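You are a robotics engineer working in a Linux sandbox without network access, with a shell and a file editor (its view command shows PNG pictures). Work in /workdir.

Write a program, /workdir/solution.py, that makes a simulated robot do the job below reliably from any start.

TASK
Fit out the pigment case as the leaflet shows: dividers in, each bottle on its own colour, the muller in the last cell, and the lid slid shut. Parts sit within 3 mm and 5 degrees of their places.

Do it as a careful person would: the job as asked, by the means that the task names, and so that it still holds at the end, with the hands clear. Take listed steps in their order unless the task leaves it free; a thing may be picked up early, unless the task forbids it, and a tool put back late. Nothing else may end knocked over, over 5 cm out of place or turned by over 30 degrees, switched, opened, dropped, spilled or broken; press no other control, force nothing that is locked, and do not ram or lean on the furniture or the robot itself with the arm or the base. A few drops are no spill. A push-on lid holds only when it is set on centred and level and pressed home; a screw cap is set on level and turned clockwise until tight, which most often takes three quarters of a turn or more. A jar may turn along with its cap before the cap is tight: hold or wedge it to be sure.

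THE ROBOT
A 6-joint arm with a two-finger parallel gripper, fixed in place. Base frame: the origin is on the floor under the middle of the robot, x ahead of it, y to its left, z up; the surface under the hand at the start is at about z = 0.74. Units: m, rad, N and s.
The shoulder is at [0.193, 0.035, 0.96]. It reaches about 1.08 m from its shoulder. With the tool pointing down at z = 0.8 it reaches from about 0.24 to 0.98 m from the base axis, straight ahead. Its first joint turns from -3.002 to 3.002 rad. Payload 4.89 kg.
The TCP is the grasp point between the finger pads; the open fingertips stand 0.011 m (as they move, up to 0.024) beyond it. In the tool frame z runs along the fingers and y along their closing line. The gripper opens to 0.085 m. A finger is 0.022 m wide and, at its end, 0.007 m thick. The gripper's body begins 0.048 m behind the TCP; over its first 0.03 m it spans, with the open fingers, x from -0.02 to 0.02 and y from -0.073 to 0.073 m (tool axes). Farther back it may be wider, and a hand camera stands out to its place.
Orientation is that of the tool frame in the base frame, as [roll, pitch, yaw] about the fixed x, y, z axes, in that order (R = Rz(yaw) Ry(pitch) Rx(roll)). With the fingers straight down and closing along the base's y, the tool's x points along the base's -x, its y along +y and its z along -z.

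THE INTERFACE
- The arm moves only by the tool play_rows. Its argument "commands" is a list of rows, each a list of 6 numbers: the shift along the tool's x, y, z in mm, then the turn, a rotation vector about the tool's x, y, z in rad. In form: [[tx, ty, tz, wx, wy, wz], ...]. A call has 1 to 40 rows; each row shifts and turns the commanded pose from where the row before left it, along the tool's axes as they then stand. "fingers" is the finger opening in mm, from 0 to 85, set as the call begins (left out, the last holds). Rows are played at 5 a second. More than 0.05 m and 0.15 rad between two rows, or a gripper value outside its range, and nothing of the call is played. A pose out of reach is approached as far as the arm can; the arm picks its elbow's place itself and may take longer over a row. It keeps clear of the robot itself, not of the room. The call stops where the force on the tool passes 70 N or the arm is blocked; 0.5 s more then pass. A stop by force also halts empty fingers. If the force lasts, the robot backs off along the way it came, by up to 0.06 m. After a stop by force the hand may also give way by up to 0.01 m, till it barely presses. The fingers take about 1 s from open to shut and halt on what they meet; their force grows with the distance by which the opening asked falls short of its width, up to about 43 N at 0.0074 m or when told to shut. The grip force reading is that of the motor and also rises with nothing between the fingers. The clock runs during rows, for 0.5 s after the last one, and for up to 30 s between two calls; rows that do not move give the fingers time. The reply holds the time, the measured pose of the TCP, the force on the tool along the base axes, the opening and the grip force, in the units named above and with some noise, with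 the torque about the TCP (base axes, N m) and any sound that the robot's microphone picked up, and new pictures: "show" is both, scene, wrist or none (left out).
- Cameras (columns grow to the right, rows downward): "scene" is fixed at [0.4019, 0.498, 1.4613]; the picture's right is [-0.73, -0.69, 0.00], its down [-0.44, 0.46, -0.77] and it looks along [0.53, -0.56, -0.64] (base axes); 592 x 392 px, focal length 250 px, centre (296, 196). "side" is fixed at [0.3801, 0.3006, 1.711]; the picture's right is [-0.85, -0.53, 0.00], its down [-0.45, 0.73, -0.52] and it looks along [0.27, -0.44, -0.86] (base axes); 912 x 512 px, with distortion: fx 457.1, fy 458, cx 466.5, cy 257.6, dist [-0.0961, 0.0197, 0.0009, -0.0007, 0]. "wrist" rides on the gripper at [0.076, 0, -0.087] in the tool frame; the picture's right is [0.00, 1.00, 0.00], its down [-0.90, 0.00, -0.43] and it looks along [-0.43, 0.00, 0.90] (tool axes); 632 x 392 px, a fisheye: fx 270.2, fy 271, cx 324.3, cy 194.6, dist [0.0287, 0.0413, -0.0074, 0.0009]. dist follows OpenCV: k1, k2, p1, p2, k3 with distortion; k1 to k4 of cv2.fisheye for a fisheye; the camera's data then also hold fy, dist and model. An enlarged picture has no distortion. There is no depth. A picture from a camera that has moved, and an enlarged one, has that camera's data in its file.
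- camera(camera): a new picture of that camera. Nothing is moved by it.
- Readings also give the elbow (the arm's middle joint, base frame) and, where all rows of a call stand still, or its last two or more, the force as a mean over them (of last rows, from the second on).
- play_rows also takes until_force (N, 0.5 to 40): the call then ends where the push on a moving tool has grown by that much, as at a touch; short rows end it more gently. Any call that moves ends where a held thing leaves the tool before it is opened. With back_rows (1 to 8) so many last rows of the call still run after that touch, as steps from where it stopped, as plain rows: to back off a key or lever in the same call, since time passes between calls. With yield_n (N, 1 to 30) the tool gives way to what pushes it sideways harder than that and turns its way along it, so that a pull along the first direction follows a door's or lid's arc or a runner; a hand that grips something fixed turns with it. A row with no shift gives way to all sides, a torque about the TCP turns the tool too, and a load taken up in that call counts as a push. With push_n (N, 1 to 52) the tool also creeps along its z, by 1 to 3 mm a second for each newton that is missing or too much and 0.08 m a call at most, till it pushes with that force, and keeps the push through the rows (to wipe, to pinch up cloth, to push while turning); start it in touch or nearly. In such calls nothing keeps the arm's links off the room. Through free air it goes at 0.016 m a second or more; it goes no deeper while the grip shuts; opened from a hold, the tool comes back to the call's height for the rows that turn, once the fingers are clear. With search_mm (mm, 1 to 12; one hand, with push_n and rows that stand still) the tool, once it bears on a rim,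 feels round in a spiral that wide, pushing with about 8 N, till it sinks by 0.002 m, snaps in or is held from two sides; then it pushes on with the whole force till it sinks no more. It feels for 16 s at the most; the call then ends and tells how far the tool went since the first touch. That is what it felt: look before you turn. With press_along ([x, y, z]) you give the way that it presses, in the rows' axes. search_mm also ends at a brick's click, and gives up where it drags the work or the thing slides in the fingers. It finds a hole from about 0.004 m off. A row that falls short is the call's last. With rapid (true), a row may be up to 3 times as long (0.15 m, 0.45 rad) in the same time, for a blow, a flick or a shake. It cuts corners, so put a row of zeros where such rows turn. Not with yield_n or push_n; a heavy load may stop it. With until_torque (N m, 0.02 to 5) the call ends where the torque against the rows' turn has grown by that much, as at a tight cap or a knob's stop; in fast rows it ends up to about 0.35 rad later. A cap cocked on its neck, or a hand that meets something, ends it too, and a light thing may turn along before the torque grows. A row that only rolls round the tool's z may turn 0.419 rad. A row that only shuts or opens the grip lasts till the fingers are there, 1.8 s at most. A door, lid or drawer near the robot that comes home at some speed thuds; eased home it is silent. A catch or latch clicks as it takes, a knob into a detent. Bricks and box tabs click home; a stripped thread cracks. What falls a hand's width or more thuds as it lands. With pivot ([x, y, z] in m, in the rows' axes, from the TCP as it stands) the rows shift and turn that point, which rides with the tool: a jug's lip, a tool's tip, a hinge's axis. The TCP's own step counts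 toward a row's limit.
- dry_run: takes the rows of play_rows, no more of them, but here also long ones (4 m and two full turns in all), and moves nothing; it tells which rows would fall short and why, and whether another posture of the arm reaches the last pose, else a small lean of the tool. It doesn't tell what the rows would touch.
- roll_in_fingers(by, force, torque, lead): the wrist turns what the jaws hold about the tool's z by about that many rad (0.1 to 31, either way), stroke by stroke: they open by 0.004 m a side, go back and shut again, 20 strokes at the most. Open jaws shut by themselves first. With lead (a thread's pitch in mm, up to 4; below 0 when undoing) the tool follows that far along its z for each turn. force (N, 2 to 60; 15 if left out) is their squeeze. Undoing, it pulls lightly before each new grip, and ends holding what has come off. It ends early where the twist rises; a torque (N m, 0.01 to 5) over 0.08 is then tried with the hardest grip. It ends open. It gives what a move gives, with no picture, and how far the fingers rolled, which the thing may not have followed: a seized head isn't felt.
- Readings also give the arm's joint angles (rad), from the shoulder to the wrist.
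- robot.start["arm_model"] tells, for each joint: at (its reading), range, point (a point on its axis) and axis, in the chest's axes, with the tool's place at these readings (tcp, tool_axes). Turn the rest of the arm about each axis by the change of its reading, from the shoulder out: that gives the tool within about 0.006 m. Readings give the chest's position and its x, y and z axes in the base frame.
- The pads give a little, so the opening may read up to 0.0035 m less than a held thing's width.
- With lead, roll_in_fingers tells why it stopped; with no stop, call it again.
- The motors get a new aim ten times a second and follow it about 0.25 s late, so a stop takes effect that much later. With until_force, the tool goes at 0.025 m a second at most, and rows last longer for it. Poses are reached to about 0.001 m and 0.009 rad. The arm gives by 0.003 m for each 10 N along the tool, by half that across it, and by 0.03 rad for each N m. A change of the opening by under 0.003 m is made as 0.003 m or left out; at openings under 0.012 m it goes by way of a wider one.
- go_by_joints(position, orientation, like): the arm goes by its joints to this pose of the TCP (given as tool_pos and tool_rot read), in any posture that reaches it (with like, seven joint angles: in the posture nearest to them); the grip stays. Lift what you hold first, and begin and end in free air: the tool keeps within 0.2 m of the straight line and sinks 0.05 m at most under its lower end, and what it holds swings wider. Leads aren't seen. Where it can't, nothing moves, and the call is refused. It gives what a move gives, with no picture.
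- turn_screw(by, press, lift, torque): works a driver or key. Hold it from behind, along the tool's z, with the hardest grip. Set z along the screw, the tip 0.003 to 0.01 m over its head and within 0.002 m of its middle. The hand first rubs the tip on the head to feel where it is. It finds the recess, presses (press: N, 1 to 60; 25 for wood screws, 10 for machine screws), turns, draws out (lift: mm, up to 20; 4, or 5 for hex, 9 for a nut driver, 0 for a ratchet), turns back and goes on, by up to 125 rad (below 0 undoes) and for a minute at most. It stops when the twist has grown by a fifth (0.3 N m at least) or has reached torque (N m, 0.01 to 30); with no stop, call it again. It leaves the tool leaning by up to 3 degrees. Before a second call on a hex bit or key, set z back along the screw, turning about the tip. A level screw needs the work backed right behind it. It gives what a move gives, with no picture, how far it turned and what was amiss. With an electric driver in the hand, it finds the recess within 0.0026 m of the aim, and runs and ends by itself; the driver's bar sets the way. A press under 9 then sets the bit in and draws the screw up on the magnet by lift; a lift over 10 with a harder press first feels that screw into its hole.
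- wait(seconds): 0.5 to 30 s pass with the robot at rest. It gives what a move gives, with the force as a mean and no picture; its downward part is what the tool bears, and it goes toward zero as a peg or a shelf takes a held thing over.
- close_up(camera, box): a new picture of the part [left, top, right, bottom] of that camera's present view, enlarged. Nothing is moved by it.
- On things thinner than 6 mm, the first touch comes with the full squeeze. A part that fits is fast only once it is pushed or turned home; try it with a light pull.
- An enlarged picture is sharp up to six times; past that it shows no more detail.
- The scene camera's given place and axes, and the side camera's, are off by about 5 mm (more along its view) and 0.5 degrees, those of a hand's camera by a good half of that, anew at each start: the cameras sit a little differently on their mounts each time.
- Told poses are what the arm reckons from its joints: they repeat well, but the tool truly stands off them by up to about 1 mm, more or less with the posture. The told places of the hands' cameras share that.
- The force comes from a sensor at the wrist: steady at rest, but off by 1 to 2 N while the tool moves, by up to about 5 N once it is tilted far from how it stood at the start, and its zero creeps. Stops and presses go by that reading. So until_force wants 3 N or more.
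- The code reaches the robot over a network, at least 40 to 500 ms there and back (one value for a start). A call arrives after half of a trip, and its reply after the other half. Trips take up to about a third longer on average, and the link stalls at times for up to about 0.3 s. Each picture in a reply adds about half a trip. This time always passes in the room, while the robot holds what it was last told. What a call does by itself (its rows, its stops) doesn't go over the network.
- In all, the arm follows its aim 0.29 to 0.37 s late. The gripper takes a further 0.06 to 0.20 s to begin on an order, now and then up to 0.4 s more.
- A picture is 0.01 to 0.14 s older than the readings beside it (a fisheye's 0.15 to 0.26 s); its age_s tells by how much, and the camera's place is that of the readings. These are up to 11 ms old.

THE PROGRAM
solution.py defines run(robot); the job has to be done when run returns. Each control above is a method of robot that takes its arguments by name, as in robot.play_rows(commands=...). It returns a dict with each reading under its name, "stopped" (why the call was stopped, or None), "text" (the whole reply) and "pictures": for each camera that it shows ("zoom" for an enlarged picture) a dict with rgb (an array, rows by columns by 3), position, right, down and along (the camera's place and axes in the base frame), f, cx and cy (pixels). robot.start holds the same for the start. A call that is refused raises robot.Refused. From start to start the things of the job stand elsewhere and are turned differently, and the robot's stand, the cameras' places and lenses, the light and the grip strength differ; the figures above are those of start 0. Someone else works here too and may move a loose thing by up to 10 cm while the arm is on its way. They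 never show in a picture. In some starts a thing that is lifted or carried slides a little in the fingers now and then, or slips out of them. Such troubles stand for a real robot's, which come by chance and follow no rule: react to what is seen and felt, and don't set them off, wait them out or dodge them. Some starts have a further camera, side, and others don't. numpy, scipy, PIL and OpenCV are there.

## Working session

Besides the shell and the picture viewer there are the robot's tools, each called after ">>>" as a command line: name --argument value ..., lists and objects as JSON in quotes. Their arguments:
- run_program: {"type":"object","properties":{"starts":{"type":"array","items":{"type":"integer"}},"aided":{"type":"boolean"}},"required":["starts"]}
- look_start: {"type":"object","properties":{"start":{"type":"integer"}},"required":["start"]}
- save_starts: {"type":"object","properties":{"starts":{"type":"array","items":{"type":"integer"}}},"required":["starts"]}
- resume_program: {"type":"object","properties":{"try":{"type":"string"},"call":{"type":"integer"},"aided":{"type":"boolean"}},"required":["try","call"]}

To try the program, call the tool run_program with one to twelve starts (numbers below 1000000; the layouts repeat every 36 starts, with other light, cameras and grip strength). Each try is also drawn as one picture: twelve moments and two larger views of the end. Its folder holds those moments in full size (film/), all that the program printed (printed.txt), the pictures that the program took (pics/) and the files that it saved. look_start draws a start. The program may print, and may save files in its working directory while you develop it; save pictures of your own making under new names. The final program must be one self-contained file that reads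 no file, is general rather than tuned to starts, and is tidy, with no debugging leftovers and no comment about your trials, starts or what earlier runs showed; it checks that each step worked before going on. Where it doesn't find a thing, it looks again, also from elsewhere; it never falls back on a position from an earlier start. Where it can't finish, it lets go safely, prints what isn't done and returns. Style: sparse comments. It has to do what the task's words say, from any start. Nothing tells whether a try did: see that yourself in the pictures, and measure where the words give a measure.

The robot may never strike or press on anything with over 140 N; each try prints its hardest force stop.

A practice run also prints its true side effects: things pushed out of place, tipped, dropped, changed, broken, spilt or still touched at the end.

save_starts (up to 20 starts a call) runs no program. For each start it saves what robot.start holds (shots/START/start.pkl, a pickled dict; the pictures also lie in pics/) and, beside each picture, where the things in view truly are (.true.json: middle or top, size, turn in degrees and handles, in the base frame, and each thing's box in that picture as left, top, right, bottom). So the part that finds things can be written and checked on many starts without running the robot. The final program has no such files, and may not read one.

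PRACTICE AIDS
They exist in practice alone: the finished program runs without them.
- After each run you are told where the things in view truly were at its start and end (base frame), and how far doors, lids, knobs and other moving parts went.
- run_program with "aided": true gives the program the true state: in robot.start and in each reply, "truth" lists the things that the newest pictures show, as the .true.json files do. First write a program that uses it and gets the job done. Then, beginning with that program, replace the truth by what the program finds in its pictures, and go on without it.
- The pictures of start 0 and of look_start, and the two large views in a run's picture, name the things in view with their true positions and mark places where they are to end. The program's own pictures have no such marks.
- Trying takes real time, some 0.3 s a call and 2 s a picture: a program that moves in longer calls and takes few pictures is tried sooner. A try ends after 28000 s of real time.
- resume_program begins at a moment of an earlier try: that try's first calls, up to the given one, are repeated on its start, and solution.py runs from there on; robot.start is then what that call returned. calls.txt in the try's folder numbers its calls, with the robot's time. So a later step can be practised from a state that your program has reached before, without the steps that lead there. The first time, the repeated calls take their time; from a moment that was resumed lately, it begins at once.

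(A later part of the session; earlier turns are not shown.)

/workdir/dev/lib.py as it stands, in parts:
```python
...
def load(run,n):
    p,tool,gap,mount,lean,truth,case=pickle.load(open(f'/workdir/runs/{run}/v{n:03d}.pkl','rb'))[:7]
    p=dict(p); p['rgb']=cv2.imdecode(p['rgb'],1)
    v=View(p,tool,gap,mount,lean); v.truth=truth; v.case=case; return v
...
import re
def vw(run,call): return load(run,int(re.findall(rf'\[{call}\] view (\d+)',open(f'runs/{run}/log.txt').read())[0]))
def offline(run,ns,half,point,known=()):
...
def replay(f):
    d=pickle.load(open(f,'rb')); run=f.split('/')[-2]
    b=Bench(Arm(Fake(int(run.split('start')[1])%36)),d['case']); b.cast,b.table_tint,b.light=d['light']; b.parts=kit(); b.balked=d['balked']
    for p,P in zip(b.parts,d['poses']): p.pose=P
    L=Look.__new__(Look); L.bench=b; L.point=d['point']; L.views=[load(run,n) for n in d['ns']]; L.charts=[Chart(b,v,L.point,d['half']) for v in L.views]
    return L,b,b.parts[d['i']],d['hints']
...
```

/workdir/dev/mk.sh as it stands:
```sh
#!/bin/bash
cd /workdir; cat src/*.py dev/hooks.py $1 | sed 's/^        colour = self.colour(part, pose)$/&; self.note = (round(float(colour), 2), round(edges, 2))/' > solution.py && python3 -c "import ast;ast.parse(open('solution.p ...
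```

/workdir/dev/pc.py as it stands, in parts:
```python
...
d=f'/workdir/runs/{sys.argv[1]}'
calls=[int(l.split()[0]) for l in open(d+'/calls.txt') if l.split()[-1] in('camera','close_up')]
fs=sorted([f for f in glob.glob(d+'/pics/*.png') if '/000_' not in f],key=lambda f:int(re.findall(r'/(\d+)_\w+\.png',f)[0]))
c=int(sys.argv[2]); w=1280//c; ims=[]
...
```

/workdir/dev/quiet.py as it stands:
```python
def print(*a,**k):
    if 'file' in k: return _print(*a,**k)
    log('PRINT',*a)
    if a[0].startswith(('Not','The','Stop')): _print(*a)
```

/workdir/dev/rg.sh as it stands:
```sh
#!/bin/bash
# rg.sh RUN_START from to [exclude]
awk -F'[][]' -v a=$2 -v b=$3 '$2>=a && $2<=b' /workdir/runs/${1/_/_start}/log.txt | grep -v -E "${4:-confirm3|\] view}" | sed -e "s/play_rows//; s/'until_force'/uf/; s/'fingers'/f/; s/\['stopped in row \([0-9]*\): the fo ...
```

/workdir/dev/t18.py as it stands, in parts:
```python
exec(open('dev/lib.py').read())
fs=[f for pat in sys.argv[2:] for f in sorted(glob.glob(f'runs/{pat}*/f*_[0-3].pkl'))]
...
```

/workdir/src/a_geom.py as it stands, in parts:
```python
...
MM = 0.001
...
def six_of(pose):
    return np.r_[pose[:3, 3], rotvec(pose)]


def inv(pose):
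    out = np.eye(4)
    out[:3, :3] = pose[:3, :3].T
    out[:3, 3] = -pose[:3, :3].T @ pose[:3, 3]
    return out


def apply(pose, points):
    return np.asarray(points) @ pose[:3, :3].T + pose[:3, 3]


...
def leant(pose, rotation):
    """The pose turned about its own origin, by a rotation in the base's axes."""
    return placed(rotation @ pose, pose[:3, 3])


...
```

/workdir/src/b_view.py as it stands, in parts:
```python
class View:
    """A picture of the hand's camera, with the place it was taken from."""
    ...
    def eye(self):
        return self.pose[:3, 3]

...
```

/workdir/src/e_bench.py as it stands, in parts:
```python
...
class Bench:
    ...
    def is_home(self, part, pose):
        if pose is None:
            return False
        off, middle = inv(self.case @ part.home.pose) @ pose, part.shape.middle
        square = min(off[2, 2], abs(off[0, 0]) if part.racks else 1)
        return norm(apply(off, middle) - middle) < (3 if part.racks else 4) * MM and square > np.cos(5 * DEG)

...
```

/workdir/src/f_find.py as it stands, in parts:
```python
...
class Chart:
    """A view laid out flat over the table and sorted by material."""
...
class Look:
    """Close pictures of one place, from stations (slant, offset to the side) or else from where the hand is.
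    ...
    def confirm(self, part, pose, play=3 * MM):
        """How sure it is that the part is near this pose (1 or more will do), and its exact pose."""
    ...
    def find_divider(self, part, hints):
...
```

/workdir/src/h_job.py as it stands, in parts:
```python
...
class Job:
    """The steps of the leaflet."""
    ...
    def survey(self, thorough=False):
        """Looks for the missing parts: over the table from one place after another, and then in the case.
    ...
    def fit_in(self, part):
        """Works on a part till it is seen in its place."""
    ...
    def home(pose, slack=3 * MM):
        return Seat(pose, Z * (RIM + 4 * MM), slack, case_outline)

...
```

```bash
cd /workdir && cat src/e_bench.py
```

```text
RACKS = [shift(0, -0.145, -0.005)] + [shift(0.345, y, -0.005) for y in (-0.02, 0.03, 0.08)]
RACK_HALVES = (0.07, 0.04, 0.04, 0.04)
LID_REST = shift(0.29, -0.12, 0.003)
WORK_BOARD = box((-0.37, 0.43), (-0.19, 0.11), (-1, BOARD))
LEAFLET = box((-0.182, 0.242), (-0.003, 0.15), (0, 0.305), shift(0, 0.124, TABLE) @ turn(-X * 28 * DEG))
WALLS = [box((0.67, 2), (-2, 2), (-1, 2)), box((-2, 2), (0.34, 2), (-1, 2))]
RAILS = [box((-half, half), (side * 0.0031, side * 0.0121), (-0.003, 0.009), rack)
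         for rack, half in zip(RACKS, RACK_HALVES) for side in (-1, 1)]
WHOLE_CASE = box((-0.124, 0.124), (-0.071, 0.071), (BOARD, RIM))
BATTENS = [box((x - 0.004, x + 0.004), (-0.045, 0.045), (-0.011, -0.003), LID_REST) for x in (-0.07, 0.07)]
CLEATS = [box((x * 0.087, x * 0.124), (y * 0.034, y * 0.071), (BOARD, 0)) for x in (-1, 1) for y in (-1, 1)]
NOTHING = np.zeros((0, 3))


def low_fixtures():
    """The table, the board, the case with its corner blocks, and the racks, in the case's frame."""
    (ix, iy), (ox, oy) = INNER, OUTER
    return [box((-2, 2), (-2, 2), (-1, TABLE)), WORK_BOARD, box((-ox, ox), (-oy, oy), (-1, 0)),
            box((-ox, ox), (iy, oy), (0, RIM)), box((-ox, ox), (-oy, -iy), (0, RIM)),
            box((-ox, -ix), (-oy, oy), (0, RIM)), box((ix, ox), (-oy, oy), (0, SILL)), *RAILS, *BATTENS, *CLEATS,
            *[box((-half, half), (-0.004, 0.004), (-0.003, 0), rack) for rack, half in zip(RACKS, RACK_HALVES)]]


@lru_cache(maxsize=None)
def hand_points(gap_mm):
    return np.concatenate([wire(block, 0.005 if i < 4 else 0.018) for i, block in enumerate(hand_boxes(gap_mm * MM))])


def rack_outline(pose, half):
    points, tangents = joined([line((-half, y, 0.009), (half, y, 0.009)) for y in (-0.0121, -0.0031, 0.0031, 0.0121)])
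    return lambda eye: (apply(pose, points), tangents)


class Seat(NamedTuple):
    """A part's pose in the case's frame, the shift that clears it, how high it may stop, edges to aim by,
    and whether the part is merely laid there."""
    pose: np.ndarray
    out: np.ndarray = Z * 0.014
    slack: float = 0.012
    outline: object = None
    rough: bool = False


class Part:
    """A loose part. Its pose is None while it is held or lost; last is where it was last known."""

    def __init__(self, name, shape, paint, home, racks=()):
        self.name, self.shape, self.paint, self.home = name, shape, paint, home
        self.racks = racks
        self.pose = self.last = None
        self.done, self.tried = False, []

    @property
    def middle(self):
        return apply(self.pose, self.shape.middle)

    def lose(self):
        self.last, self.pose = self.middle, None


class Bench:
    """What stands on the table, and free ways over it."""

    def __init__(self, arm, case):
        self.arm, self.case = arm, case
        self.fixtures = low_fixtures()
        self.spans = np.array([corners(block)[[0, -1]] for block in self.fixtures])
        self.parts = []
        self.balked = []
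        self.cast, self.table_tint, self.light = np.zeros(2), np.zeros(2), 0.0

    def others(self, part):
        return [other for other in self.parts if other is not part and other.pose is not None]

    def missing(self):
        return [part for part in self.parts if part.pose is None]

    def room(self, points, ignore=None, most=0.03):
        """The least distance from the points to anything, up to most."""
        local = apply(inv(self.case), points)
        gaps = [distance(block, local) for block in (LEAFLET, *WALLS)]
        low = local[:, 2] < RIM + most
        if low.any():
            least, greatest = local[low].min(0) - most, local[low].max(0) + most
            gaps += [distance(self.fixtures[i], local[low])
                     for i in np.flatnonzero(((self.spans[:, 0] < greatest) & (self.spans[:, 1] > least)).all(1))]
        for part in self.others(ignore):
            near = points[norm(points - part.middle) < part.shape.size + most]
            gaps += [part.shape.distance(apply(inv(part.pose), near))] if len(near) else []
        return min(most, *map(np.min, gaps))

    def clearance(self, pose, gap, ignore=None, load=NOTHING):
        """The least room that the wrist, the hand and its load have."""
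        hand = apply(pose, np.r_[hand_points(round(gap / MM)), load])
        return min(self.room(self.arm.posture(pose)[3], ignore, 0.11) - 0.075, self.room(hand, ignore))

    def screens(self, part, pose):
        """The boxes that may hide some of the part at this pose."""
        owners = [(self.case, self.fixtures[3:])]
        owners += [(other.pose, other.shape.blocks) for other in self.others(part)]
        blocks = [(frame @ where, half) for frame, blocks in owners for where, half in blocks]
        return [block for block in blocks if distance(block, pose[:3, 3]) < part.shape.size + 0.06]

    def is_free(self, part, pose):
        middle = apply(pose, part.shape.middle)
        return all(other.shape is not part.shape or norm(middle - other.middle) > 0.02 for other in self.others(part))

    def admits(self, part, pose, overlap):
        return self.is_free(part, pose) and self.room(apply(pose, part.shape.core), part) > -overlap

    def over_board(self, points):
        return (np.abs(apply(inv(self.case @ WORK_BOARD[0]), points)) < WORK_BOARD[1])[..., :2].all(-1)

    def in_case(self, point):
        return (np.abs(apply(inv(self.case), point)[:2]) < OUTER).all()

    def is_home(self, part, pose):
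        if pose is None:
            return False
        off, middle = inv(self.case @ part.home.pose) @ pose, part.shape.middle
        square = min(off[2, 2], abs(off[0, 0]) if part.racks else 1)
        return norm(apply(off, middle) - middle) < (3 if part.racks else 4) * MM and square > np.cos(5 * DEG)

    def clear_of(self, seat, pose):
        return shift(*self.case[:3, :3] @ seat.out) @ pose

    def rested(self, shape, pose, way=Z):
        """The pose moved along a way till the shape lies on the board or the table."""
        points = apply(pose, shape.skin)
        ground = self.case[2, 3] + np.where(self.over_board(points), BOARD, TABLE)
        return shift(*way / way[2] * (ground - points[:, 2]).max()) @ pose

    def laid(self, shape, pose, drop=0.0):
        return Seat(inv(self.case) @ shift(z=drop) @ self.rested(shape, pose), rough=True)

    def rise(self, points, most):
        """How far the points must rise to lie on the fixtures under them, walls apart."""
        points = apply(inv(self.case), points)[:, None]
        rises = self.spans[:, 1, 2] - points[..., 2]
        under = ((self.spans[:, 0] < points) & (points < self.spans[:, 1]))[..., :2].all(2)
        return rises[under & (rises < most)].max(initial=-1)

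    def settled(self, shape, pose):
        """A level pose put exactly on what it all but rests on."""
        points = apply(pose, shape.skin)
        rise = self.rise(points[points[:, 2] < points[:, 2].min() + MM], 3.5 * MM)
        return shift(z=rise * (rise > -3.5 * MM)) @ pose

    def propped(self, shape, pose):
        """A leaning divider rolled a little about its length, till it lies as low as it can."""
        trials = [pose @ shift(*shape.middle) @ turn(X * roll * DEG) @ shift(*-shape.middle) for roll in range(-18, 19)]
        trials = [shift(z=self.rise(apply(trial, shape.sides), 5 * MM)) @ trial for trial in trials]
        return min(trials, key=lambda trial: apply(trial, shape.middle)[2])

    def rests(self, part, pose):
        """Poses near this one in which the part would lie still, and whether they differ only slightly."""
        shape, wood = part.shape, part.paint == "wood"
        for rack in self.case @ RACKS if wood else []:
            off = inv(rack) @ pose
            top = apply(off, Z * 0.034 * (off[2, 2] > 0))
            if abs(off[0, 0]) > 0.997 and abs(top[0]) < 0.04 and norm(top[1:] - (0, 0.034)) < 3 * MM:
                yield rack @ (shift(top[0]) if off[2, 2] > 0 else shift(top[0], 0, 0.034) @ turn(X * np.pi)), True
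        up = max(pose[:3, 2], *[pose[:3, :3] @ side * wood for side in (Y, -Y, -Z)], key=itemgetter(2))
        about = shift(*apply(pose, shape.middle))
        level = about @ swing(up, Z) @ inv(about) @ pose
        askew = norm(apply(level, shape.skin) - apply(pose, shape.skin)).max()
        if up[2] > 0.93:
            yield self.settled(shape, shift(z=min(0, 2 * MM - askew)) @ level), askew < 2.4 * MM
        if wood and abs(pose[2, 1]) > 0.5:
            propped = self.propped(shape, pose)
            if abs(apply(propped, shape.middle)[2] - about[2, 3] + MM) < 3 * MM:
                yield propped, False

    def overhead(self, pose, load=NOTHING, rise=0.0):
        """A reachable pose above this one, with the hand and its load higher than the case."""
        lowest = apply(pose, np.r_[hand_points(round(self.arm.gap / MM)), load])[:, 2].min()
        pose = shift(z=max(0, self.case[2, 3] + RIM + 0.02 + rise - lowest)) @ pose
        for _ in range(40):
            if self.arm.posture(pose)[0] < self.arm.length - 6 * MM:
                break
            pose = shift(*-0.004 * self.arm.outward(pose[:3, 3])) @ pose
        return pose

    def travel(self, goal, load=NOTHING, gap=None):
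        """Up, across and down to the goal; load holds points of what is carried, in the tool's frame."""
        arm = self.arm
        for rise, inward in itertools.product((0, 0.04, 0.1, 0.18), (0, 0.03, 0.08, 0.15)):
            start, end = self.overhead(arm.aim, load, rise), self.overhead(goal, load, rise)
            at, _, angle = arm.between(start, end)
            turn_first = len(load) and angle > 1 and not rise
            halfway = self.overhead(placed(end, at(0.5)[:3, 3]) if turn_first else at(0.5), load, rise)
            halfway = shift(*-inward * arm.outward(halfway[:3, 3])) @ halfway
            stops = [start, halfway, end] if inward or turn_first else [start, end]
            way = [arm.between(a, b)[0](share) for a, b in itertools.pairwise(stops) for share in np.arange(1, 13) / 12]
            width = max(arm.gap, gap or 0)
            need = min(0.012, self.clearance(start, width, load=load) - 2 * MM)
            if all(arm.posture(pose)[0] < arm.length - 2 * MM and self.clearance(pose, width, load=load) > need
                   for pose in way):
                if width > arm.gap + 0.005 and start[2, 3] > arm.aim[2, 3]:
                    arm.move(stops.pop(0))
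                stops = [b for a, b in itertools.pairwise([arm.aim, *stops, goal]) if not np.allclose(a, b)]
                arm.move(*stops or [goal], pace=0.03 if len(load) else 0.045, gap=gap)
                return
        raise NoWay("no free way for the hand")

    def face(self, point, away, slant=15, aside=0.0):
        """Brings the camera over a point, slanted and turned as far as reach and room need. Gives the slant."""
        arm, out = self.arm, self.arm.outward(point)
        hinge = np.cross(out, Z) * DEG
        point = point + aside * np.cross(Z, out)
        angles = sorted(range(5, 70, 5), key=lambda angle: abs(angle - slant))
        for angle, spin in itertools.product(angles, (0, 50, -50)):
            pose = down(np.arctan2(-out[1], -out[0]) + spin * DEG)
            pose = turn(hinge * max(0, angle - 20 * np.cos(spin * DEG))) @ pose
            pose = placed(pose, point + away * turn(hinge * angle)[:3, 2] - pose[:3, :3] @ arm.camera[:3, 3])
            if arm.reaches(pose, 0.01) and self.clearance(pose, 0.05) > 0.025:
                self.travel(pose, gap=0.03)
                return angle
        raise NoWay("a place cannot be looked at")


def find_case(arm):
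    """Looks for the case, sets the camera right on it, and returns the bench."""
    height = TABLE_HEIGHT - TABLE
    heading = np.arctan2(*arm.outward(arm.pose[:3, 3])[1::-1])
    headings = sorted((-0.9, -0.25, 0.25, 0.75), key=lambda angle: abs(angle - heading)) + [-1.45, 1.35]
    for radius, angle in itertools.product((0.6, 0.48), headings):
        lookout = shift(*arm.base[:2], height + 0.38) @ turn(Z * angle) @ shift(radius) @ down(np.pi)
        arm.move(placed(arm.aim, [*arm.aim[:2, 3], lookout[2, 3]]), lookout, gap=0.085)
        view = arm.picture()
        case = spot_case(view, height)
        if case is None:
            continue
        bench = Bench(arm, case)
        bench.face(case[:3, 3], 0.3, 10)
        view = arm.picture(apply(case, Z * 0.03), 0.16)
        nearer = spot_case(view, height)
        if nearer is None:
            continue
        bench.case, _ = fit(case_outline, nearer, [view], [0.01, 0.01, 0.002, 1e-6, 1e-6, 0.05], (8, 4, 2))
        views = [view]
        for x, y, yaw, tilt in ((0.07, -0.02, -90, 0), (-0.07, -0.02, -90, 0), (-0.12, -0.03, -170, 20),
                                (0, -0.05, -190, -20), (0, -0.12, -90, 15), (0.12, -0.03, -10, 20),
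                                (0, 0.0, 10, -20)):
            pose = bench.case @ down(yaw * DEG) @ turn(-Y * tilt * DEG)
            pose = placed(pose, apply(bench.case, [x, y, 0.25]) - pose[:3, :3] @ arm.camera[:3, 3])
            bench.travel(bench.overhead(pose), gap=0.085)
            views.append(arm.picture(apply(bench.case, Z * 0.04), 0.14))
        try:
            mount, lean, bench.case = calibrate(views, bench.case)
        except Trouble:
            continue
        arm.correct(mount, lean)
        return bench
    raise Trouble("the case is not found")
```

```bash
cd /workdir && cat dev/hooks.py && cat > dev/stop4.py <<'E'
def _work(self):
    self.survey()
    for part in self.bench.parts[:3]: self.fit_in(part)
Job.work=_work
_lg=Job.let_go
def _lg2(self,part): raise SystemExit
Job.let_go=_lg2
E
dev/mk.sh "dev/full.py dev/quiet.py dev/stop4.py"
```

```text
import pickle, time as _time
np.set_printoptions(suppress=True, linewidth=220, precision=1)
LOG = open('log.txt', 'w')
STATE = {'n': 0, 'calls': 0}
def log(*a): print(f"[{STATE['calls']}]", *a, file=LOG, flush=True)
_vinit = View.__init__
def _view_init(self, picture, tool, gap, mount, lean):
    _vinit(self, picture, tool, gap, mount, lean)
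    self.n = STATE['n']; STATE['n'] += 1
    p = dict(picture); p['rgb'] = cv2.imencode('.png', picture['rgb'])[1]
    pickle.dump((p, tool, gap, mount, lean, STATE.get('truth'), STATE.get('bench') and STATE['bench'].case), open(f'v{self.n:03d}.pkl', 'wb'))
    log('view', self.n)
View.__init__ = _view_init
_binit = Bench.__init__
def _bench_init(self, *a):
    _binit(self, *a); STATE['bench'] = self
Bench.__init__ = _bench_init
class Spy:
    def __init__(self, robot):
        self._r = robot; self.start = robot.start; self.Refused = robot.Refused
    def __getattr__(self, name):
        def call(**kw):
            r = getattr(self._r, name)(**kw); STATE['calls'] += 1
            if r.get('truth') is not None: STATE['truth'] = r['truth']
            if 'tool_pos' in r:
                extra = [l for l in r['text'].split('\n') if l.split(':')[0] not in ('time','tool_pos','tool_rot','contact_force','ft_torque','finger_gap','finger_force','joint angles','elbow','chest position','chest axes','mean force',"joints allow a turn about the tool's z of")]
                log('   .', name, len(kw.get('commands', [])), {k: (round(v,1) if isinstance(v,float) else v) for k, v in kw.items() if k != 'commands'}, r['tool_pos'], 'F', r.get('mean force', r['contact_force']), 'T', r['ft_torque'], 'g', r['finger_gap'], r['finger_force'], [e[:40] if 'as was asked' in e else e for e in extra] or '')
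            return r
        return call
```

>>> run_program --starts '[138]' --aided true

```text
start 138: the program ran to its end; ended at 444 s after 173 calls; force stops 0; side effects: none; picture: runs/031_start138/film.png
truly, at the start (base frame, m): long divider middle [0.654, -0.12, 0.772], turned -90.0 degrees; short divider middle [0.879, -0.465, 0.772], turned -90.0 degrees; short divider middle [0.829, -0.465, 0.772], turned -90.0 degrees; short divider middle [0.779, -0.465, 0.772], turned -90.0 degrees; ultramarine bottle middle [0.547, 0.021, 0.76], turned 132.0 degrees; malachite bottle middle [0.884, 0.115, 0.778], turned -122.0 degrees; yellow ochre bottle middle [0.9, 0.272, 0.771], turned -78.0 degrees; cinnabar bottle middle [0.685, 0.06, 0.778], turned 34.0 degrees; vine black bottle middle [0.963, 0.204, 0.76], turned -82.0 degrees; chalk white bottle middle [0.589, 0.152, 0.772], turned -137.0 degrees; violet earth bottle middle [0.667, 0.218, 0.778], turned 79.0 degrees; stone muller middle [0.794, 0.114, 0.778], turned -128.0 degrees; sliding lid middle [0.679, -0.41, 0.773], turned -90.0 degrees
truly, at the end (base frame, m): long divider middle [0.799, -0.12, 0.777], turned 90.0 degrees; short divider middle [0.879, -0.465, 0.772], turned -90.0 degrees; short divider middle [0.799, -0.12, 0.777], turned 179.0 degrees; short divider middle [0.8, -0.067, 0.777], turned 180.0 degrees; ultramarine bottle middle [0.547, 0.021, 0.76], turned 132.0 degrees; malachite bottle middle [0.884, 0.115, 0.778], turned -122.0 degrees; yellow ochre bottle middle [0.9, 0.272, 0.771], turned -78.0 degrees; cinnabar bottle middle [0.685, 0.06, 0.778], turned 34.0 degrees; vine black bottle middle [0.963, 0.204, 0.76], turned -82.0 degrees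; chalk white bottle middle [0.589, 0.152, 0.772], turned -137.0 degrees; violet earth bottle middle [0.667, 0.218, 0.778], turned 79.0 degrees; stone muller middle [0.794, 0.114, 0.778], turned -128.0 degrees; sliding lid middle [0.679, -0.41, 0.773], turned -90.0 degrees; pigment case middle [0.799, -0.12, 0.79], turned -90.0 degrees; pigment case leaflet middle [1.019, -0.15, 0.873], turned -90.0 degrees; pigment case work board middle [0.759, -0.15, 0.752], turned -90.0 degrees
Not done: short divider, ultramarine, malachite, yellow ochre, cinnabar, vine black, chalk white, violet earth, muller, lid
```

```bash
cd /workdir && cat src/*.py > solution.py; W=900 python3 dev/br.py 031_start138 90 175; dev/rg.sh 031_138 145 175 | cut -c1-220; cat src/b_view.py
```

```text
== 031_start138
F(-392,101,12 t22) F(0,-145,12 t0) w5>0,0,0 F(345,-21,12 t0) w5>-53,0,0 F(345,30,12 t0) w5>0,0,0 "earth, muller, lid"@173
plain recoveries 0
[145] . 5 {} [0.8219, -0.0675, 0.8317] F [0.17, 0.1, -0.22] g 0.0141 0.0 
[146] . 7 {} [0.8219, -0.0674, 0.8719] F [0.17, 0.03, -0.23] g 0.0141 0.0 
[147] . 8 {f: 30.0} [0.8549, -0.0725, 0.9297] F [-0.1, 0.24, -0.02] g 0.03 0.1 
[148] confirm1 sd 1.15 (0.5, 0.79) at [-53.3 0.7 17. ] tilt 0.0 ERR [ 0.3 0.7 -0.1] ttilt 0
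[149] . 16 {f: 30.0} [0.7988, -0.495, 0.9191] F [-0.07, -0.07, 0.08] g 0.03 0.2 
[151] . 14 {f: 30.0} [0.8554, -0.3631, 0.9081] F [0.21, -0.14, -0.1] g 0.03 0.0 
[153] . 10 {f: 30.0} [0.7497, -0.451, 0.8889] F [0.52, 0.42, 0.05] g 0.03 0.1 
[154] FIND sd at [345. 29.5 12. ] tilt 0.0 ERR [ 0.3 0.4 -0.1] ttilt 0 4.3s
[154] PLAN sd w 0.005 cost 0.0 rel tilt 0 pick tilt 0 to [0. 0. 0.] 0 1.1s
[155] . 25 {f: 23.0} [0.8295, -0.4432, 0.8706] F [-0.14, -0.07, -0.14] g 0.0229 0.0 
[156] confirm1 sd 1.37 (0.5, 0.97) at [344.3 29.8 12. ] tilt 0.0 ERR [ 0.6 1. -0.1] ttilt 0
[157] . 8 {uf: 5} [0.8294, -0.4421, 0.8211] F [0.44, -0.16, 0.27] g 0.0229 0.0 
[158] . 5 {uf: 5} [0.8293, -0.4421, 0.8013] F [0.08, 0.02, 0.06] g 0.0229 0.0 
[159] . 4 {f: 0.0} [0.8293, -0.4421, 0.8003] F [0.14, -0.02, 0.1] g 0.0048 40.6 
[159] HELD sd [21.9 -0. 28.3] true [22.9 0.4 28.3]
[160] . 6 {} [0.8292, -0.4422, 0.8191] F [0.14, -0.01, -0.39] g 0.0048 41.6 
[161] . 36 {} [0.8223, -0.1202, 0.8873] F [-0.1, 0.07, -0.03] g 0.0048 40.8 
[163] SIGHT sd slid [ 0.7 1. -0.1 7.8 9.5 -7.8] case [-0.5 -0.1 -0.1] [0.95, 0.95, 0.96, 0.99] true [23.4 0.1 28.2] at [ 0.4 -0.1 99.2] tilt 0.6 ERR [0.5 0.4 0.2] ttilt 0
[164] . 3 {} [0.8225, -0.1208, 0.8815] F [0.02, 0.09, -0.24] g 0.0048 41.0 
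[165] . 3 {} [0.8221, -0.1203, 0.8848] F [0.31, 0.1, -0.36] g 0.0048 41.4 
[166] . 3 {} [0.8219, -0.1205, 0.8817] F [-0.02, -0.22, -0.4] g 0.0048 41.6 
[167] . 11 {uf: 4} [0.8224, -0.1204, 0.8055] F [-0.1, -0.1, 0.9] g 0.0048 40.6 STOP10
[168] . 4 {f: 14.0} [0.8224, -0.1204, 0.8054] F [-0.19, -0.02, 0.43] g 0.0141 0.1 
[169] . 5 {} [0.8227, -0.1204, 0.8305] F [-0.21, 0.07, -0.3] g 0.0141 0.1 
[170] . 8 {} [0.8226, -0.1204, 0.8722] F [0.13, -0.41, -0.06] g 0.0141 0.0 
[171] . 8 {f: 30.0} [0.8539, -0.1288, 0.929] F [0.4, -0.18, -0.16] g 0.03 0.0 
[172] confirm1 sd 1.01 (0.5, 0.67) at [-0.1 0.6 17. ] tilt 0.0 ERR [ 1.1 0.9 -0.1] ttilt 0
[173] . 3 {} [0.8539, -0.1287, 0.9291] F [0.42, -0.2, -0.26] g 0.03 0.0 
[173] PRINT Not done: sd, ultramarine, malachite, yellow ochre, cinnabar, vine black, chalk white, violet earth, muller, lid
[173] END cpu 58.788011155


class View:
    """A picture of the hand's camera, with the place it was taken from."""

    def __init__(self, picture, tool, gap, mount, lean):
        self.rgb = picture["rgb"].astype(np.float32)
        self.tone = np.log(cv2.GaussianBlur(self.rgb, (0, 0), 1.0) + 20)
        self.focal = np.array([picture["f"], picture.get("fy", picture["f"])])
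        self.centre = np.array([picture["cx"], picture["cy"]]) - 0.5
        self.fisheye = picture["dist"] if picture.get("model") == "fisheye" else None
        axes = np.array([picture["right"], picture["down"], picture["along"]]).T
        self.told = shift(*picture["position"]) @ turn(Rotation.from_matrix(axes).as_rotvec())
        self.pose = leant(self.told, lean) @ mount
        self.tool = tool
        self.free = np.ones(self.rgb.shape[:2], np.uint8)
        for block in hand_boxes(gap + 2 * MM)[:11]:
            self.hide(apply(tool, corners((block[0], block[1] + 0.7 * MM))))

    @property
    def eye(self):
        return self.pose[:3, 3]

    def project(self, points):
        q = apply(inv(self.pose), points)
        if self.fisheye is None:
            return self.centre + self.focal * q[..., :2] / np.maximum(q[..., 2:], MM)
        angle = np.arctan2(norm(q[..., :2]), q[..., 2])
        bent = angle * np.polyval([*self.fisheye[::-1], 1], angle ** 2)
        return self.centre + self.focal * unit(q[..., :2]) * bent[..., None]

    def hide(self, points):
        hull = cv2.convexHull(np.clip(self.project(points), -3e4, 3e4).round().astype(np.int32))
        cv2.fillConvexPoly(self.free, hull, 0)

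    def shows(self, pixels):
        return sample(self.free, pixels, cv2.INTER_NEAREST, cv2.BORDER_CONSTANT) > 0

    def plan_view(self, frame, xs, ys):
        """The picture laid out on the plane z = 0 of a frame, and where that is seen."""
        gx, gy = np.meshgrid(xs, ys)
        pixels = self.project(apply(frame, np.dstack([gx, gy, 0 * gx])))
        return sample(cv2.GaussianBlur(self.rgb, (0, 0), 0.8), pixels), self.shows(pixels)

    def edges(self, points, tangents, reach):
        """For those points on a model's edges that are in view: the points, the normals of their sight
        planes, and how far along these the picture's clearest edges lie and how strong they are."""
        normals = unit(np.cross(points - self.eye, tangents))
        step = max(np.median(norm(points - self.eye)) / self.focal[0] / 2, reach / 40)
        count = int(reach / step) + 5
        offsets = np.arange(-count, count + 1) * step
        pixels = self.project(points[:, None] + normals[:, None] * offsets[:, None])
        along = unit(self.project(points + tangents * MM) - pixels[:, count])[:, None]
        tone = np.mean([sample(self.tone, pixels + along * k) for k in (-2, 0, 2)], 0)
        shown = self.shows(pixels)
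        slope = norm(tone[:, 4:] - tone[:, :-4])
        before, top, after = slope[:, :-2], slope[:, 1:-1], slope[:, 2:]
        strength = top * ((top >= before) & (top > after) & shown[:, 3:-3])
        place = offsets[3:-3] + step * np.clip(0.5 * (after - before) / (2 * top - before - after + 1e-9), -0.5, 0.5)
        best = np.argsort(-strength, 1)[:, :4]
        found = points, normals, np.take_along_axis(place, best, 1), np.take_along_axis(strength, best, 1)
        return [each[shown[:, count]] for each in found]


def sample(image, pixels, how=cv2.INTER_LINEAR, border=cv2.BORDER_REPLICATE):
    flat = pixels.reshape(-1, pixels.shape[-2], 2).astype(np.float32)
    return cv2.remap(image, flat, None, how, borderMode=border).reshape(pixels.shape[:-1] + image.shape[2:])


def fit(outline, pose, views, spread, reaches):
    """Draws a model onto the edges in the views, from many trial poses at first.

    outline(eye) gives points and tangents of the edges seen from eye, in the model's frame, spread
    how far the pose may be off (m, rad) and reaches how far each round looks (mm). Returns the pose
    and the share of the edges that were found.
    """
    prior, stiffness, share = pose, 1 / np.square(spread), 0.0
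    for reach in np.multiply(reaches, MM):
        outlines = [(view, *outline(apply(inv(pose), view.eye))) for view in views]
        found = [view.edges(apply(pose, points), tangents @ pose[:3, :3].T, reach)
                 for view, points, tangents in outlines if len(points)]
        if sum(len(each[0]) for each in found) < 12:
            return pose, 0.0
        points, normals, places, strengths = joined(found)
        normals = normals @ pose[:3, :3]
        rows = np.c_[normals, np.cross(apply(inv(pose), points), normals)]
        trust = np.clip((strengths - 0.02) / 0.04, 0, 1)
        worth = trust * strengths / (strengths + 0.1)
        off = six_of(inv(prior) @ pose)
        steps = np.random.default_rng(0).uniform(-1.7, 1.7, (150 if reach > 2.9 * MM else 1, 6)) * spread
        steps[0] = 0
        steps *= np.minimum(1, reach / (np.abs(steps @ rows.T).max(1, keepdims=True) + 1e-12))
        for scale in np.geomspace(0.5 * reach, 0.25 * MM + 0.08 * reach, 6):
            misses = places - (steps @ rows.T)[..., None]
            pull = worth / (1 + (misses / scale) ** 2) ** 2
            pull *= pull == pull.max(2, keepdims=True)
            scores = pull.sum((1, 2)) - 0.5 * (steps + off) ** 2 @ stiffness
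            left = (rows.T * pull.sum(2)[:, None]) @ rows / scale ** 2 + np.diag(stiffness)
            right = (pull * places).sum(2) @ rows / scale ** 2 - stiffness * off
            steps = np.linalg.solve(left, right[..., None])[..., 0]
        best = scores.argmax()
        pose = pose @ nudge(steps[best])
        pixel = max(norm(view.eye - pose[:3, 3]) / view.focal[0] for view in views)
        share = float((trust * (np.abs(misses[best]) < max(0.7 * MM, pixel))).max(1).sum() / (len(rows) + 5))
    return pose, share


def refit(shape, pose, views, spread, reaches, frame=None, screens=()):
    """Fits a shape behind some boxes. The spread holds in a frame: the base's axes at its middle, if none is given."""
    frame = shift(*apply(pose, shape.middle)) if frame is None else frame
    inner = inv(frame) @ pose
    screens = [(inv(pose) @ where, half) for where, half in screens]

    def outline(eye):
        eye = apply(inv(inner), eye)
        points, tangents = shape.outline(eye)
        seen = in_sight(points, eye, screens)
        return apply(inner, points[seen]), tangents[seen] @ inner[:3, :3].T

    frame, share = fit(outline, frame, views, spread, reaches)
    return frame @ inner, share


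def line(a, b, step=3 * MM):
    a, b = np.array(a, float), np.array(b, float)
    count = max(4 if step < 4 * MM else 2, int(norm(b - a) / step))
    along = (np.arange(count)[:, None] + 0.5) / count
    return a + (b - a) * along, np.tile(unit(b - a), (count, 1))


def circle(centre, radius, count):
    angle = np.arange(count) * 2 * np.pi / count
    cos, sin = np.cos(angle), np.sin(angle)
    return centre + radius * np.c_[cos, sin, 0 * cos], np.c_[-sin, cos, 0 * cos]


def rectangle(x, y, z, step=3 * MM):
    ring = [(x[0], y[0], z), (x[1], y[0], z), (x[1], y[1], z), (x[0], y[1], z)]
    return joined([line(ring[i - 1], ring[i], step) for i in range(4)])


def box_edges(block, step):
    ends = corners(block)
    return joined([line(ends[a], ends[b], step) for a in range(8) for b in range(a) if a ^ b in (1, 2, 4)])


def wire(block, step):
    return np.r_[corners(block), box_edges(block, step)[0]]


def joined(parts):
    return tuple(np.concatenate(column) for column in zip(*parts))


def seen_in_case(points, eye):
    at_rim = points + (eye - points) * ((RIM - points[:, 2]) / (eye[2] - points[:, 2]))[:, None]
    return (np.abs(at_rim[:, :2]) < INNER - 3 * MM).all(1)


def case_outline(eye):
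    points, tangents = joined([circle(CELLS[name], DOT, 40) for name in PAINT])
    seen = seen_in_case(points, eye)
    parts = [(points[seen], tangents[seen])]
    for x, y in (OUTER, INNER):
        parts += [line((-x, -y, RIM), (x, -y, RIM)), line((-x, y, RIM), (x, y, RIM)), line((-x, -y, RIM), (-x, y, RIM))]
    return joined(parts)


def case_likeness(view, pose):
    """How well the colours in a view agree with an empty case at this pose."""
    points, colours = [], []
    for name, cell in CELLS.items():
        points += [*circle(cell, 0.009, 6)[0], cell * X, cell - X * np.sign(cell[0]) * PITCH / 2]
        colours += [PAINT.get(name, FLOOR_PAINT)] * 6 + [FLOOR_PAINT] * 2
    seen = seen_in_case(np.array(points), apply(inv(pose), view.eye))
    x, y = (INNER + OUTER) / 2
    rim = rectangle((-x, x), (-y, y), RIM - 3 * MM, 0.025)[0]
    pixels = view.project(apply(pose, np.r_[np.array(points)[seen], rim]))
    shown = view.shows(pixels)
    if shown[:seen.sum()].sum() < 20:
        return 0.0
    want = np.log(np.r_[np.array(colours)[seen], [RIM_PAINT] * len(rim)][shown] + 20.0)
    got = sample(view.tone, pixels)[shown]
    want, got = (a - 0.6 * a.mean(1, keepdims=True) for a in (want, got))
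    return float(unit((want - want.mean(0)).ravel()) @ unit((got - got.mean(0)).ravel()))


def chroma(rgb):
    tone = np.log(np.asarray(rgb, np.float32) + 8)
    return tone - tone.mean(-1, keepdims=True)


def spot_case(view, height):
    """The case's rough pose from its coloured dots, or None."""
    xs, ys = (view.eye[i] + np.arange(-0.6, 0.6, 0.003) for i in (0, 1))
    flat, seen = view.plan_view(shift(z=height), xs, ys)
    tint = chroma(flat) - chroma(np.median(flat[seen], 0))
    spots = []
    for name in ("ultramarine", "malachite", "yellow ochre", "cinnabar", "violet earth"):
        want = chroma(PAINT[name])
        mask = seen & (unit(tint) @ unit(want) > 0.88) & (tint @ want > 0.55 * want @ want)
        _, _, stats, middles = cv2.connectedComponentsWithStats(mask.astype(np.uint8))
        spots += [(name, np.r_[np.array([xs[0], ys[0]]) + middle * 0.003, height])
                  for middle, area in zip(middles, stats[:, 4]) if 30 < area < 200]
    best, score = None, 0.7
    for (name_a, a), (name_b, b) in itertools.combinations(spots, 2):
        apart = CELLS[name_b] - CELLS[name_a]
        if name_a != name_b and abs(norm(b - a) - norm(apart)) < 0.012:
            yaw = np.arctan2(*(b - a)[1::-1]) - np.arctan2(*apart[1::-1])
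            pose = shift(*(a + b) / 2) @ turn(Z * yaw) @ shift(*-(CELLS[name_a] + apart / 2))
            likeness = case_likeness(view, pose)
            if likeness > score:
                best, score = pose, likeness
    return best


def calibrate(views, case):
    """From views of the empty case: the camera's true seat, the hand's lean and the case's pose."""
    sightings = []
    for view in views:
        pose, share = fit(case_outline, case, [view], [0.01] * 3 + [0.02] * 3, (9, 5, 2.5, 1.2, 1.2))
        if share > 0.6:
            sightings.append((view.tool, inv(view.tool) @ view.told, inv(view.pose) @ pose))
    if len(sightings) < len(views) - 1:
        raise Trouble("the case is not seen clearly")

    def unpack(x):
        return nudge(x[:6]), turn([*x[10:], 0]), case @ nudge(np.r_[x[6:9], 0, 0, x[9]])

    def errors(x):
        mount, lean, pose = unpack(x)
        each = [six_of(inv(pose) @ leant(tool, lean) @ camera @ mount @ seen) / [0.3, 0.3, 0.4, 2, 2, 1]
                for tool, camera, seen in sightings]
        return np.r_[np.ravel(each), x[:6] / [3, 3, 4, 6, 6, 6], x[8] / 4, x[10:] / 5] / MM

    return unpack(least_squares(errors, np.zeros(12), loss="soft_l1", f_scale=2, x_scale=MM).x)
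```

```bash
cd /workdir && cat > dev/t138.py <<'E'
exec(open('dev/lib.py').read())
f=sorted(glob.glob('runs/031_start138/f0*_2.pkl'))[-1]
L,b,p,_=replay(f); v=load('031_start138',int(re.findall(r'view (\d+)',open('runs/031_start138/log.txt').read())[-1]))
_,_,_,mount,lean,truth,case=pickle.load(open(sorted(glob.glob('runs/031_start138/v*.pkl'))[-1],'rb'))
b.case=case
for q in b.parts[:2]: q.pose=case@q.home.pose
d='runs/030_start138'
calls=[int(l.split()[0]) for l in open(d+'/calls.txt') if l.split()[-1] in('camera','close_up')]
fs=sorted([f for f in glob.glob(d+'/pics/*.png') if '/000_' not in f],key=lambda f:int(re.findall(r'/(\d+)_\w+\.png',f)[0]))
def view(c):
    f=fs[calls.index(c)]; pic=json.load(open(f[:-4]+'.json')); pic['rgb']=cv2.imread(f)[...,::-1].copy()
    v=View(pic,np.eye(4),.03,mount,lean); return View(pic,leant(v.told@inv(b.arm.camera),lean),.03,mount,lean)
def look(cs):
    L=Look.__new__(Look); L.bench=b; L.point=apply(case@p.home.pose,p.shape.middle); L.views=[view(c) for c in cs]; L.charts=[Chart(b,v,L.point,p.shape.size+.11) for v in L.views]; return L
H=case@p.home.pose; p.pose=H
L=look([162]); s,P=L.confirm(p,H,1.5*MM); print(s,L.note,six_of(inv(H)@P)*1000)
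L=look([164,166,168])
for m,P in sorted(L.find_divider(p,[H,H]),key=first)[::-1][:12]: print(round(m,3),six_of(inv(H)@P)*1000,b.is_home(p,P))
E
python3 dev/t138.py; cat src/c_shapes.py | head -120
```

```text
0.95840003490448 (0.5, 0.63) [ 0.86  0.18  0.    0.   -0.   -9.58]
1.449 [  0.92   0.23   0.     0.     0.   -11.39] True
1.449 [  0.92   0.23   0.     0.     0.   -11.39] True
1.441 [  1.36   9.23   0.24 271.65  -5.99  -8.28] False
1.434 [  0.98   0.4    0.     0.     0.   -13.37] True
1.434 [  0.98   0.4    0.     0.     0.   -13.37] True
1.376 [  -0.17    0.35    0.      0.     -0.   3126.75] True
1.287 [  9.4    0.23   0.     0.     0.   -14.72] False
1.28 [    0.96     0.37    34.   -3141.52    21.68     0.  ] False
1.265 [   0.52  -11.31    2.35 -355.1     7.99  -10.19] False
1.245 [    0.95    -0.11    34.      -9.45 -3141.58     0.  ] False
1.184 [  1.02  15.17   3.82 470.28  -4.27  -7.01] False
1.179 [ 0.94 -0.27  0.   -0.    0.   -3.07] True


class Grasp(NamedTuple):
    """The tool's pose in a part's frame, the part's width there, how little that is liked, and whether
    it is good enough to "fit" the part, only to "lay" it down elsewhere or only to "draw" it along."""
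    pose: np.ndarray
    width: float
    cost: float
    use: str = "fit"


def pinch(tip, tilt, width, cost, yaw=0, roll=0, depth=0.0):
    """A grasp from above, tilted about the closing line, with the fingertips depth beyond a point."""
    pose = shift(*tip) @ turn(X * roll * DEG) @ down(yaw * DEG) @ turn(Y * tilt * DEG)
    return Grasp(pose @ shift(z=depth - fingertip(width)), width, cost)


def by_neck(tilt, cost, aside=0.0, depth=0.0):
    """A grasp on a cork or handle, with the pads just above a bottle's collar."""
    height = 0.039 + 0.011 * np.sin(abs(tilt) * DEG) + depth * abs(np.cos(tilt * DEG))
    return pinch((aside, 0, height), tilt, 0.022, cost, depth=depth)


class Turned:
    """A solid of revolution: the origin in the middle of its foot, z along its axis."""
    turns = np.array([turn(Z * angle * DEG) for angle in range(0, 360, 15)])
    middle, size = Z * 0.026, 0.035
    rests = [[turn(Z * yaw * DEG) @ turn(Y * tilt * DEG) for yaw in range(0, 360, 20 if tilt % 180 else 360)]
             for tilt in (0, 22, 90, 112, 55, 140, 180)]

    def __init__(self, profile, seams, waist, cork):
        self.radius, self.height = np.array(profile, float).T * MM
        self.seams = seams
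        self.slope = unit(np.c_[np.diff(self.height), -np.diff(self.radius)])
        self.skin = np.concatenate([circle(Z * h, r, 16)[0] for r, h in zip(self.radius, self.height) if r])
        self.core = self.skin
        self.blocks = [box((-0.01, 0.01), (-0.01, 0.01), (0, self.height[-1]))]
        self.patches = {"own": self.skin[self.skin[:, 2] < cork - 5 * MM], "cork": self.skin[self.skin[:, 2] >= cork]}
        self.grasps = [by_neck(tilt, abs(tilt) / 12 + 150 * abs(x), x)
                       for tilt in range(-32, 33, 8) for x in (0, -0.004, 0.004)]
        self.grasps += [by_neck(side * tilt, 6, depth=0.006) for tilt in range(40, 120, 10) for side in (-1, 1)]
        self.grasps += [pinch(Z * waist, side * tilt, 2 * self.width(waist), 4, depth=0.3 * self.width(waist))
                        for tilt in (*range(35, 120, 5), *range(120, 170, 10)) for side in (-1, 1)]
        self.grasps += [pinch(self.middle, 0, 0.052, 10, roll=roll, depth=0.007)._replace(use="lay")
                        for roll in (-90, 90)]

    def grasps_at(self, pose):
        return self.grasps

    def alike(self, pose):
        """The pose spun about its axis, beginning with its y level."""
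        axis = pose[:3, 2]
        level = turn(Z * np.arctan2(axis[1], axis[0])) @ turn(Y * np.arctan2(norm(axis[:2]), axis[2]))
        return placed(level, pose[:3, 3]) @ self.turns

    def width(self, height):
        return np.interp(height, self.height + np.arange(len(self.height)) * 1e-9, self.radius, 0, 0)

    def distance(self, points):
        flat, profile = np.c_[norm(points[:, :2]), points[:, 2]], np.c_[self.radius, self.height]
        run, off = np.diff(profile, axis=0), flat[:, None] - profile[:-1]
        share = np.clip((off * run).sum(-1) / norm(run) ** 2, 0, 1)
        return norm(off - share[..., None] * run).min(1) * np.where(flat[:, 0] < self.width(flat[:, 1]), -1, 1)

    def unhidden(self, points, eye):
        ray = points[:, None] + unit(eye - points)[:, None] * np.arange(0.002, 0.05, 0.003)[:, None]
        return (norm(ray[..., :2]) > self.width(ray[..., 2]) - 0.2 * MM).all(1)

    def outline(self, eye):
        away, bearing = np.hypot(*eye[:2]) + 1e-9, np.arctan2(eye[1], eye[0])
        lift = self.slope[:, 1] * (eye[2] - self.height[:-1]) - self.slope[:, 0] * self.radius[:-1]
        parts = []
        for i in range(1, len(self.radius) - 1):
            points, tangents = circle(Z * self.height[i], self.radius[i], int(self.radius[i] / 0.3 / MM))
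            toward = points[:, :2] @ eye[:2] / self.radius[i]
            below, above = (self.slope[k, 0] * toward + lift[k] > 0 for k in (i - 1, i))
            keep = below | above if i in self.seams else below ^ above
            parts.append((points[keep], tangents[keep]))
            if abs(lift[i]) < self.slope[i, 0] * away and self.height[i + 1] - self.height[i] > 3 * MM:
                for side in (-1, 1):
                    limb = turn(Z * (bearing + side * np.arccos(-lift[i] / self.slope[i, 0] / away)))[:3, 0]
                    a, b = (limb * self.radius[k] + Z * self.height[k] for k in (i, i + 1))
                    parts.append(line(a, b, 2 * MM / max(norm(np.cross(unit(b - a), unit(eye - a))), 0.1)))
        points, tangents = joined(parts)
        keep = self.unhidden(points, eye)
        return points[keep], tangents[keep]


class Sawn:
    """A wooden part of boxes, given by their spans in mm, with the lines that show on it."""
    turns = [np.eye(4)]

    def __init__(self, spans, grasps, marks, label=None):
        self.grasps = grasps
        self.blocks = [box(*np.multiply(each, MM)) for each in spans]
        points, tangents = joined([box_edges(block, 3 * MM) for block in self.blocks])
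        free = np.sum([distance(block, points) < 0.1 * MM for block in self.blocks], 0) == 1
        self.points, self.tangents = joined([(points[free], tangents[free]), *marks])
        self.skin = np.concatenate([wire(block, 0.01) for block in self.blocks])
        bounds = box(*np.c_[points.min(0), points.max(0)])
        self.middle, self.size = bounds[0][:3, 3], norm(bounds[1])
        inside = np.maximum(bounds[1] - [0.004, 0.004, 0], 0)
        self.core = np.clip(self.skin, self.middle - inside, self.middle + inside)
        self.patches = {"own": label[0]} if label else {}
        self.rests = [[turn(Z * (yaw + half) * DEG) for yaw in range(0, 180, 4)] for half in (0, 180) if label]

    def grasps_at(self, pose):
        return self.grasps

    def alike(self, pose):
        return [pose @ other for other in self.turns]

    def distance(self, points):
        return np.min([distance(block, points) for block in self.blocks], 0)

    def outline(self, eye):
        keep = in_sight(self.points, eye, self.blocks)
        return self.points[keep], self.tangents[keep]
```

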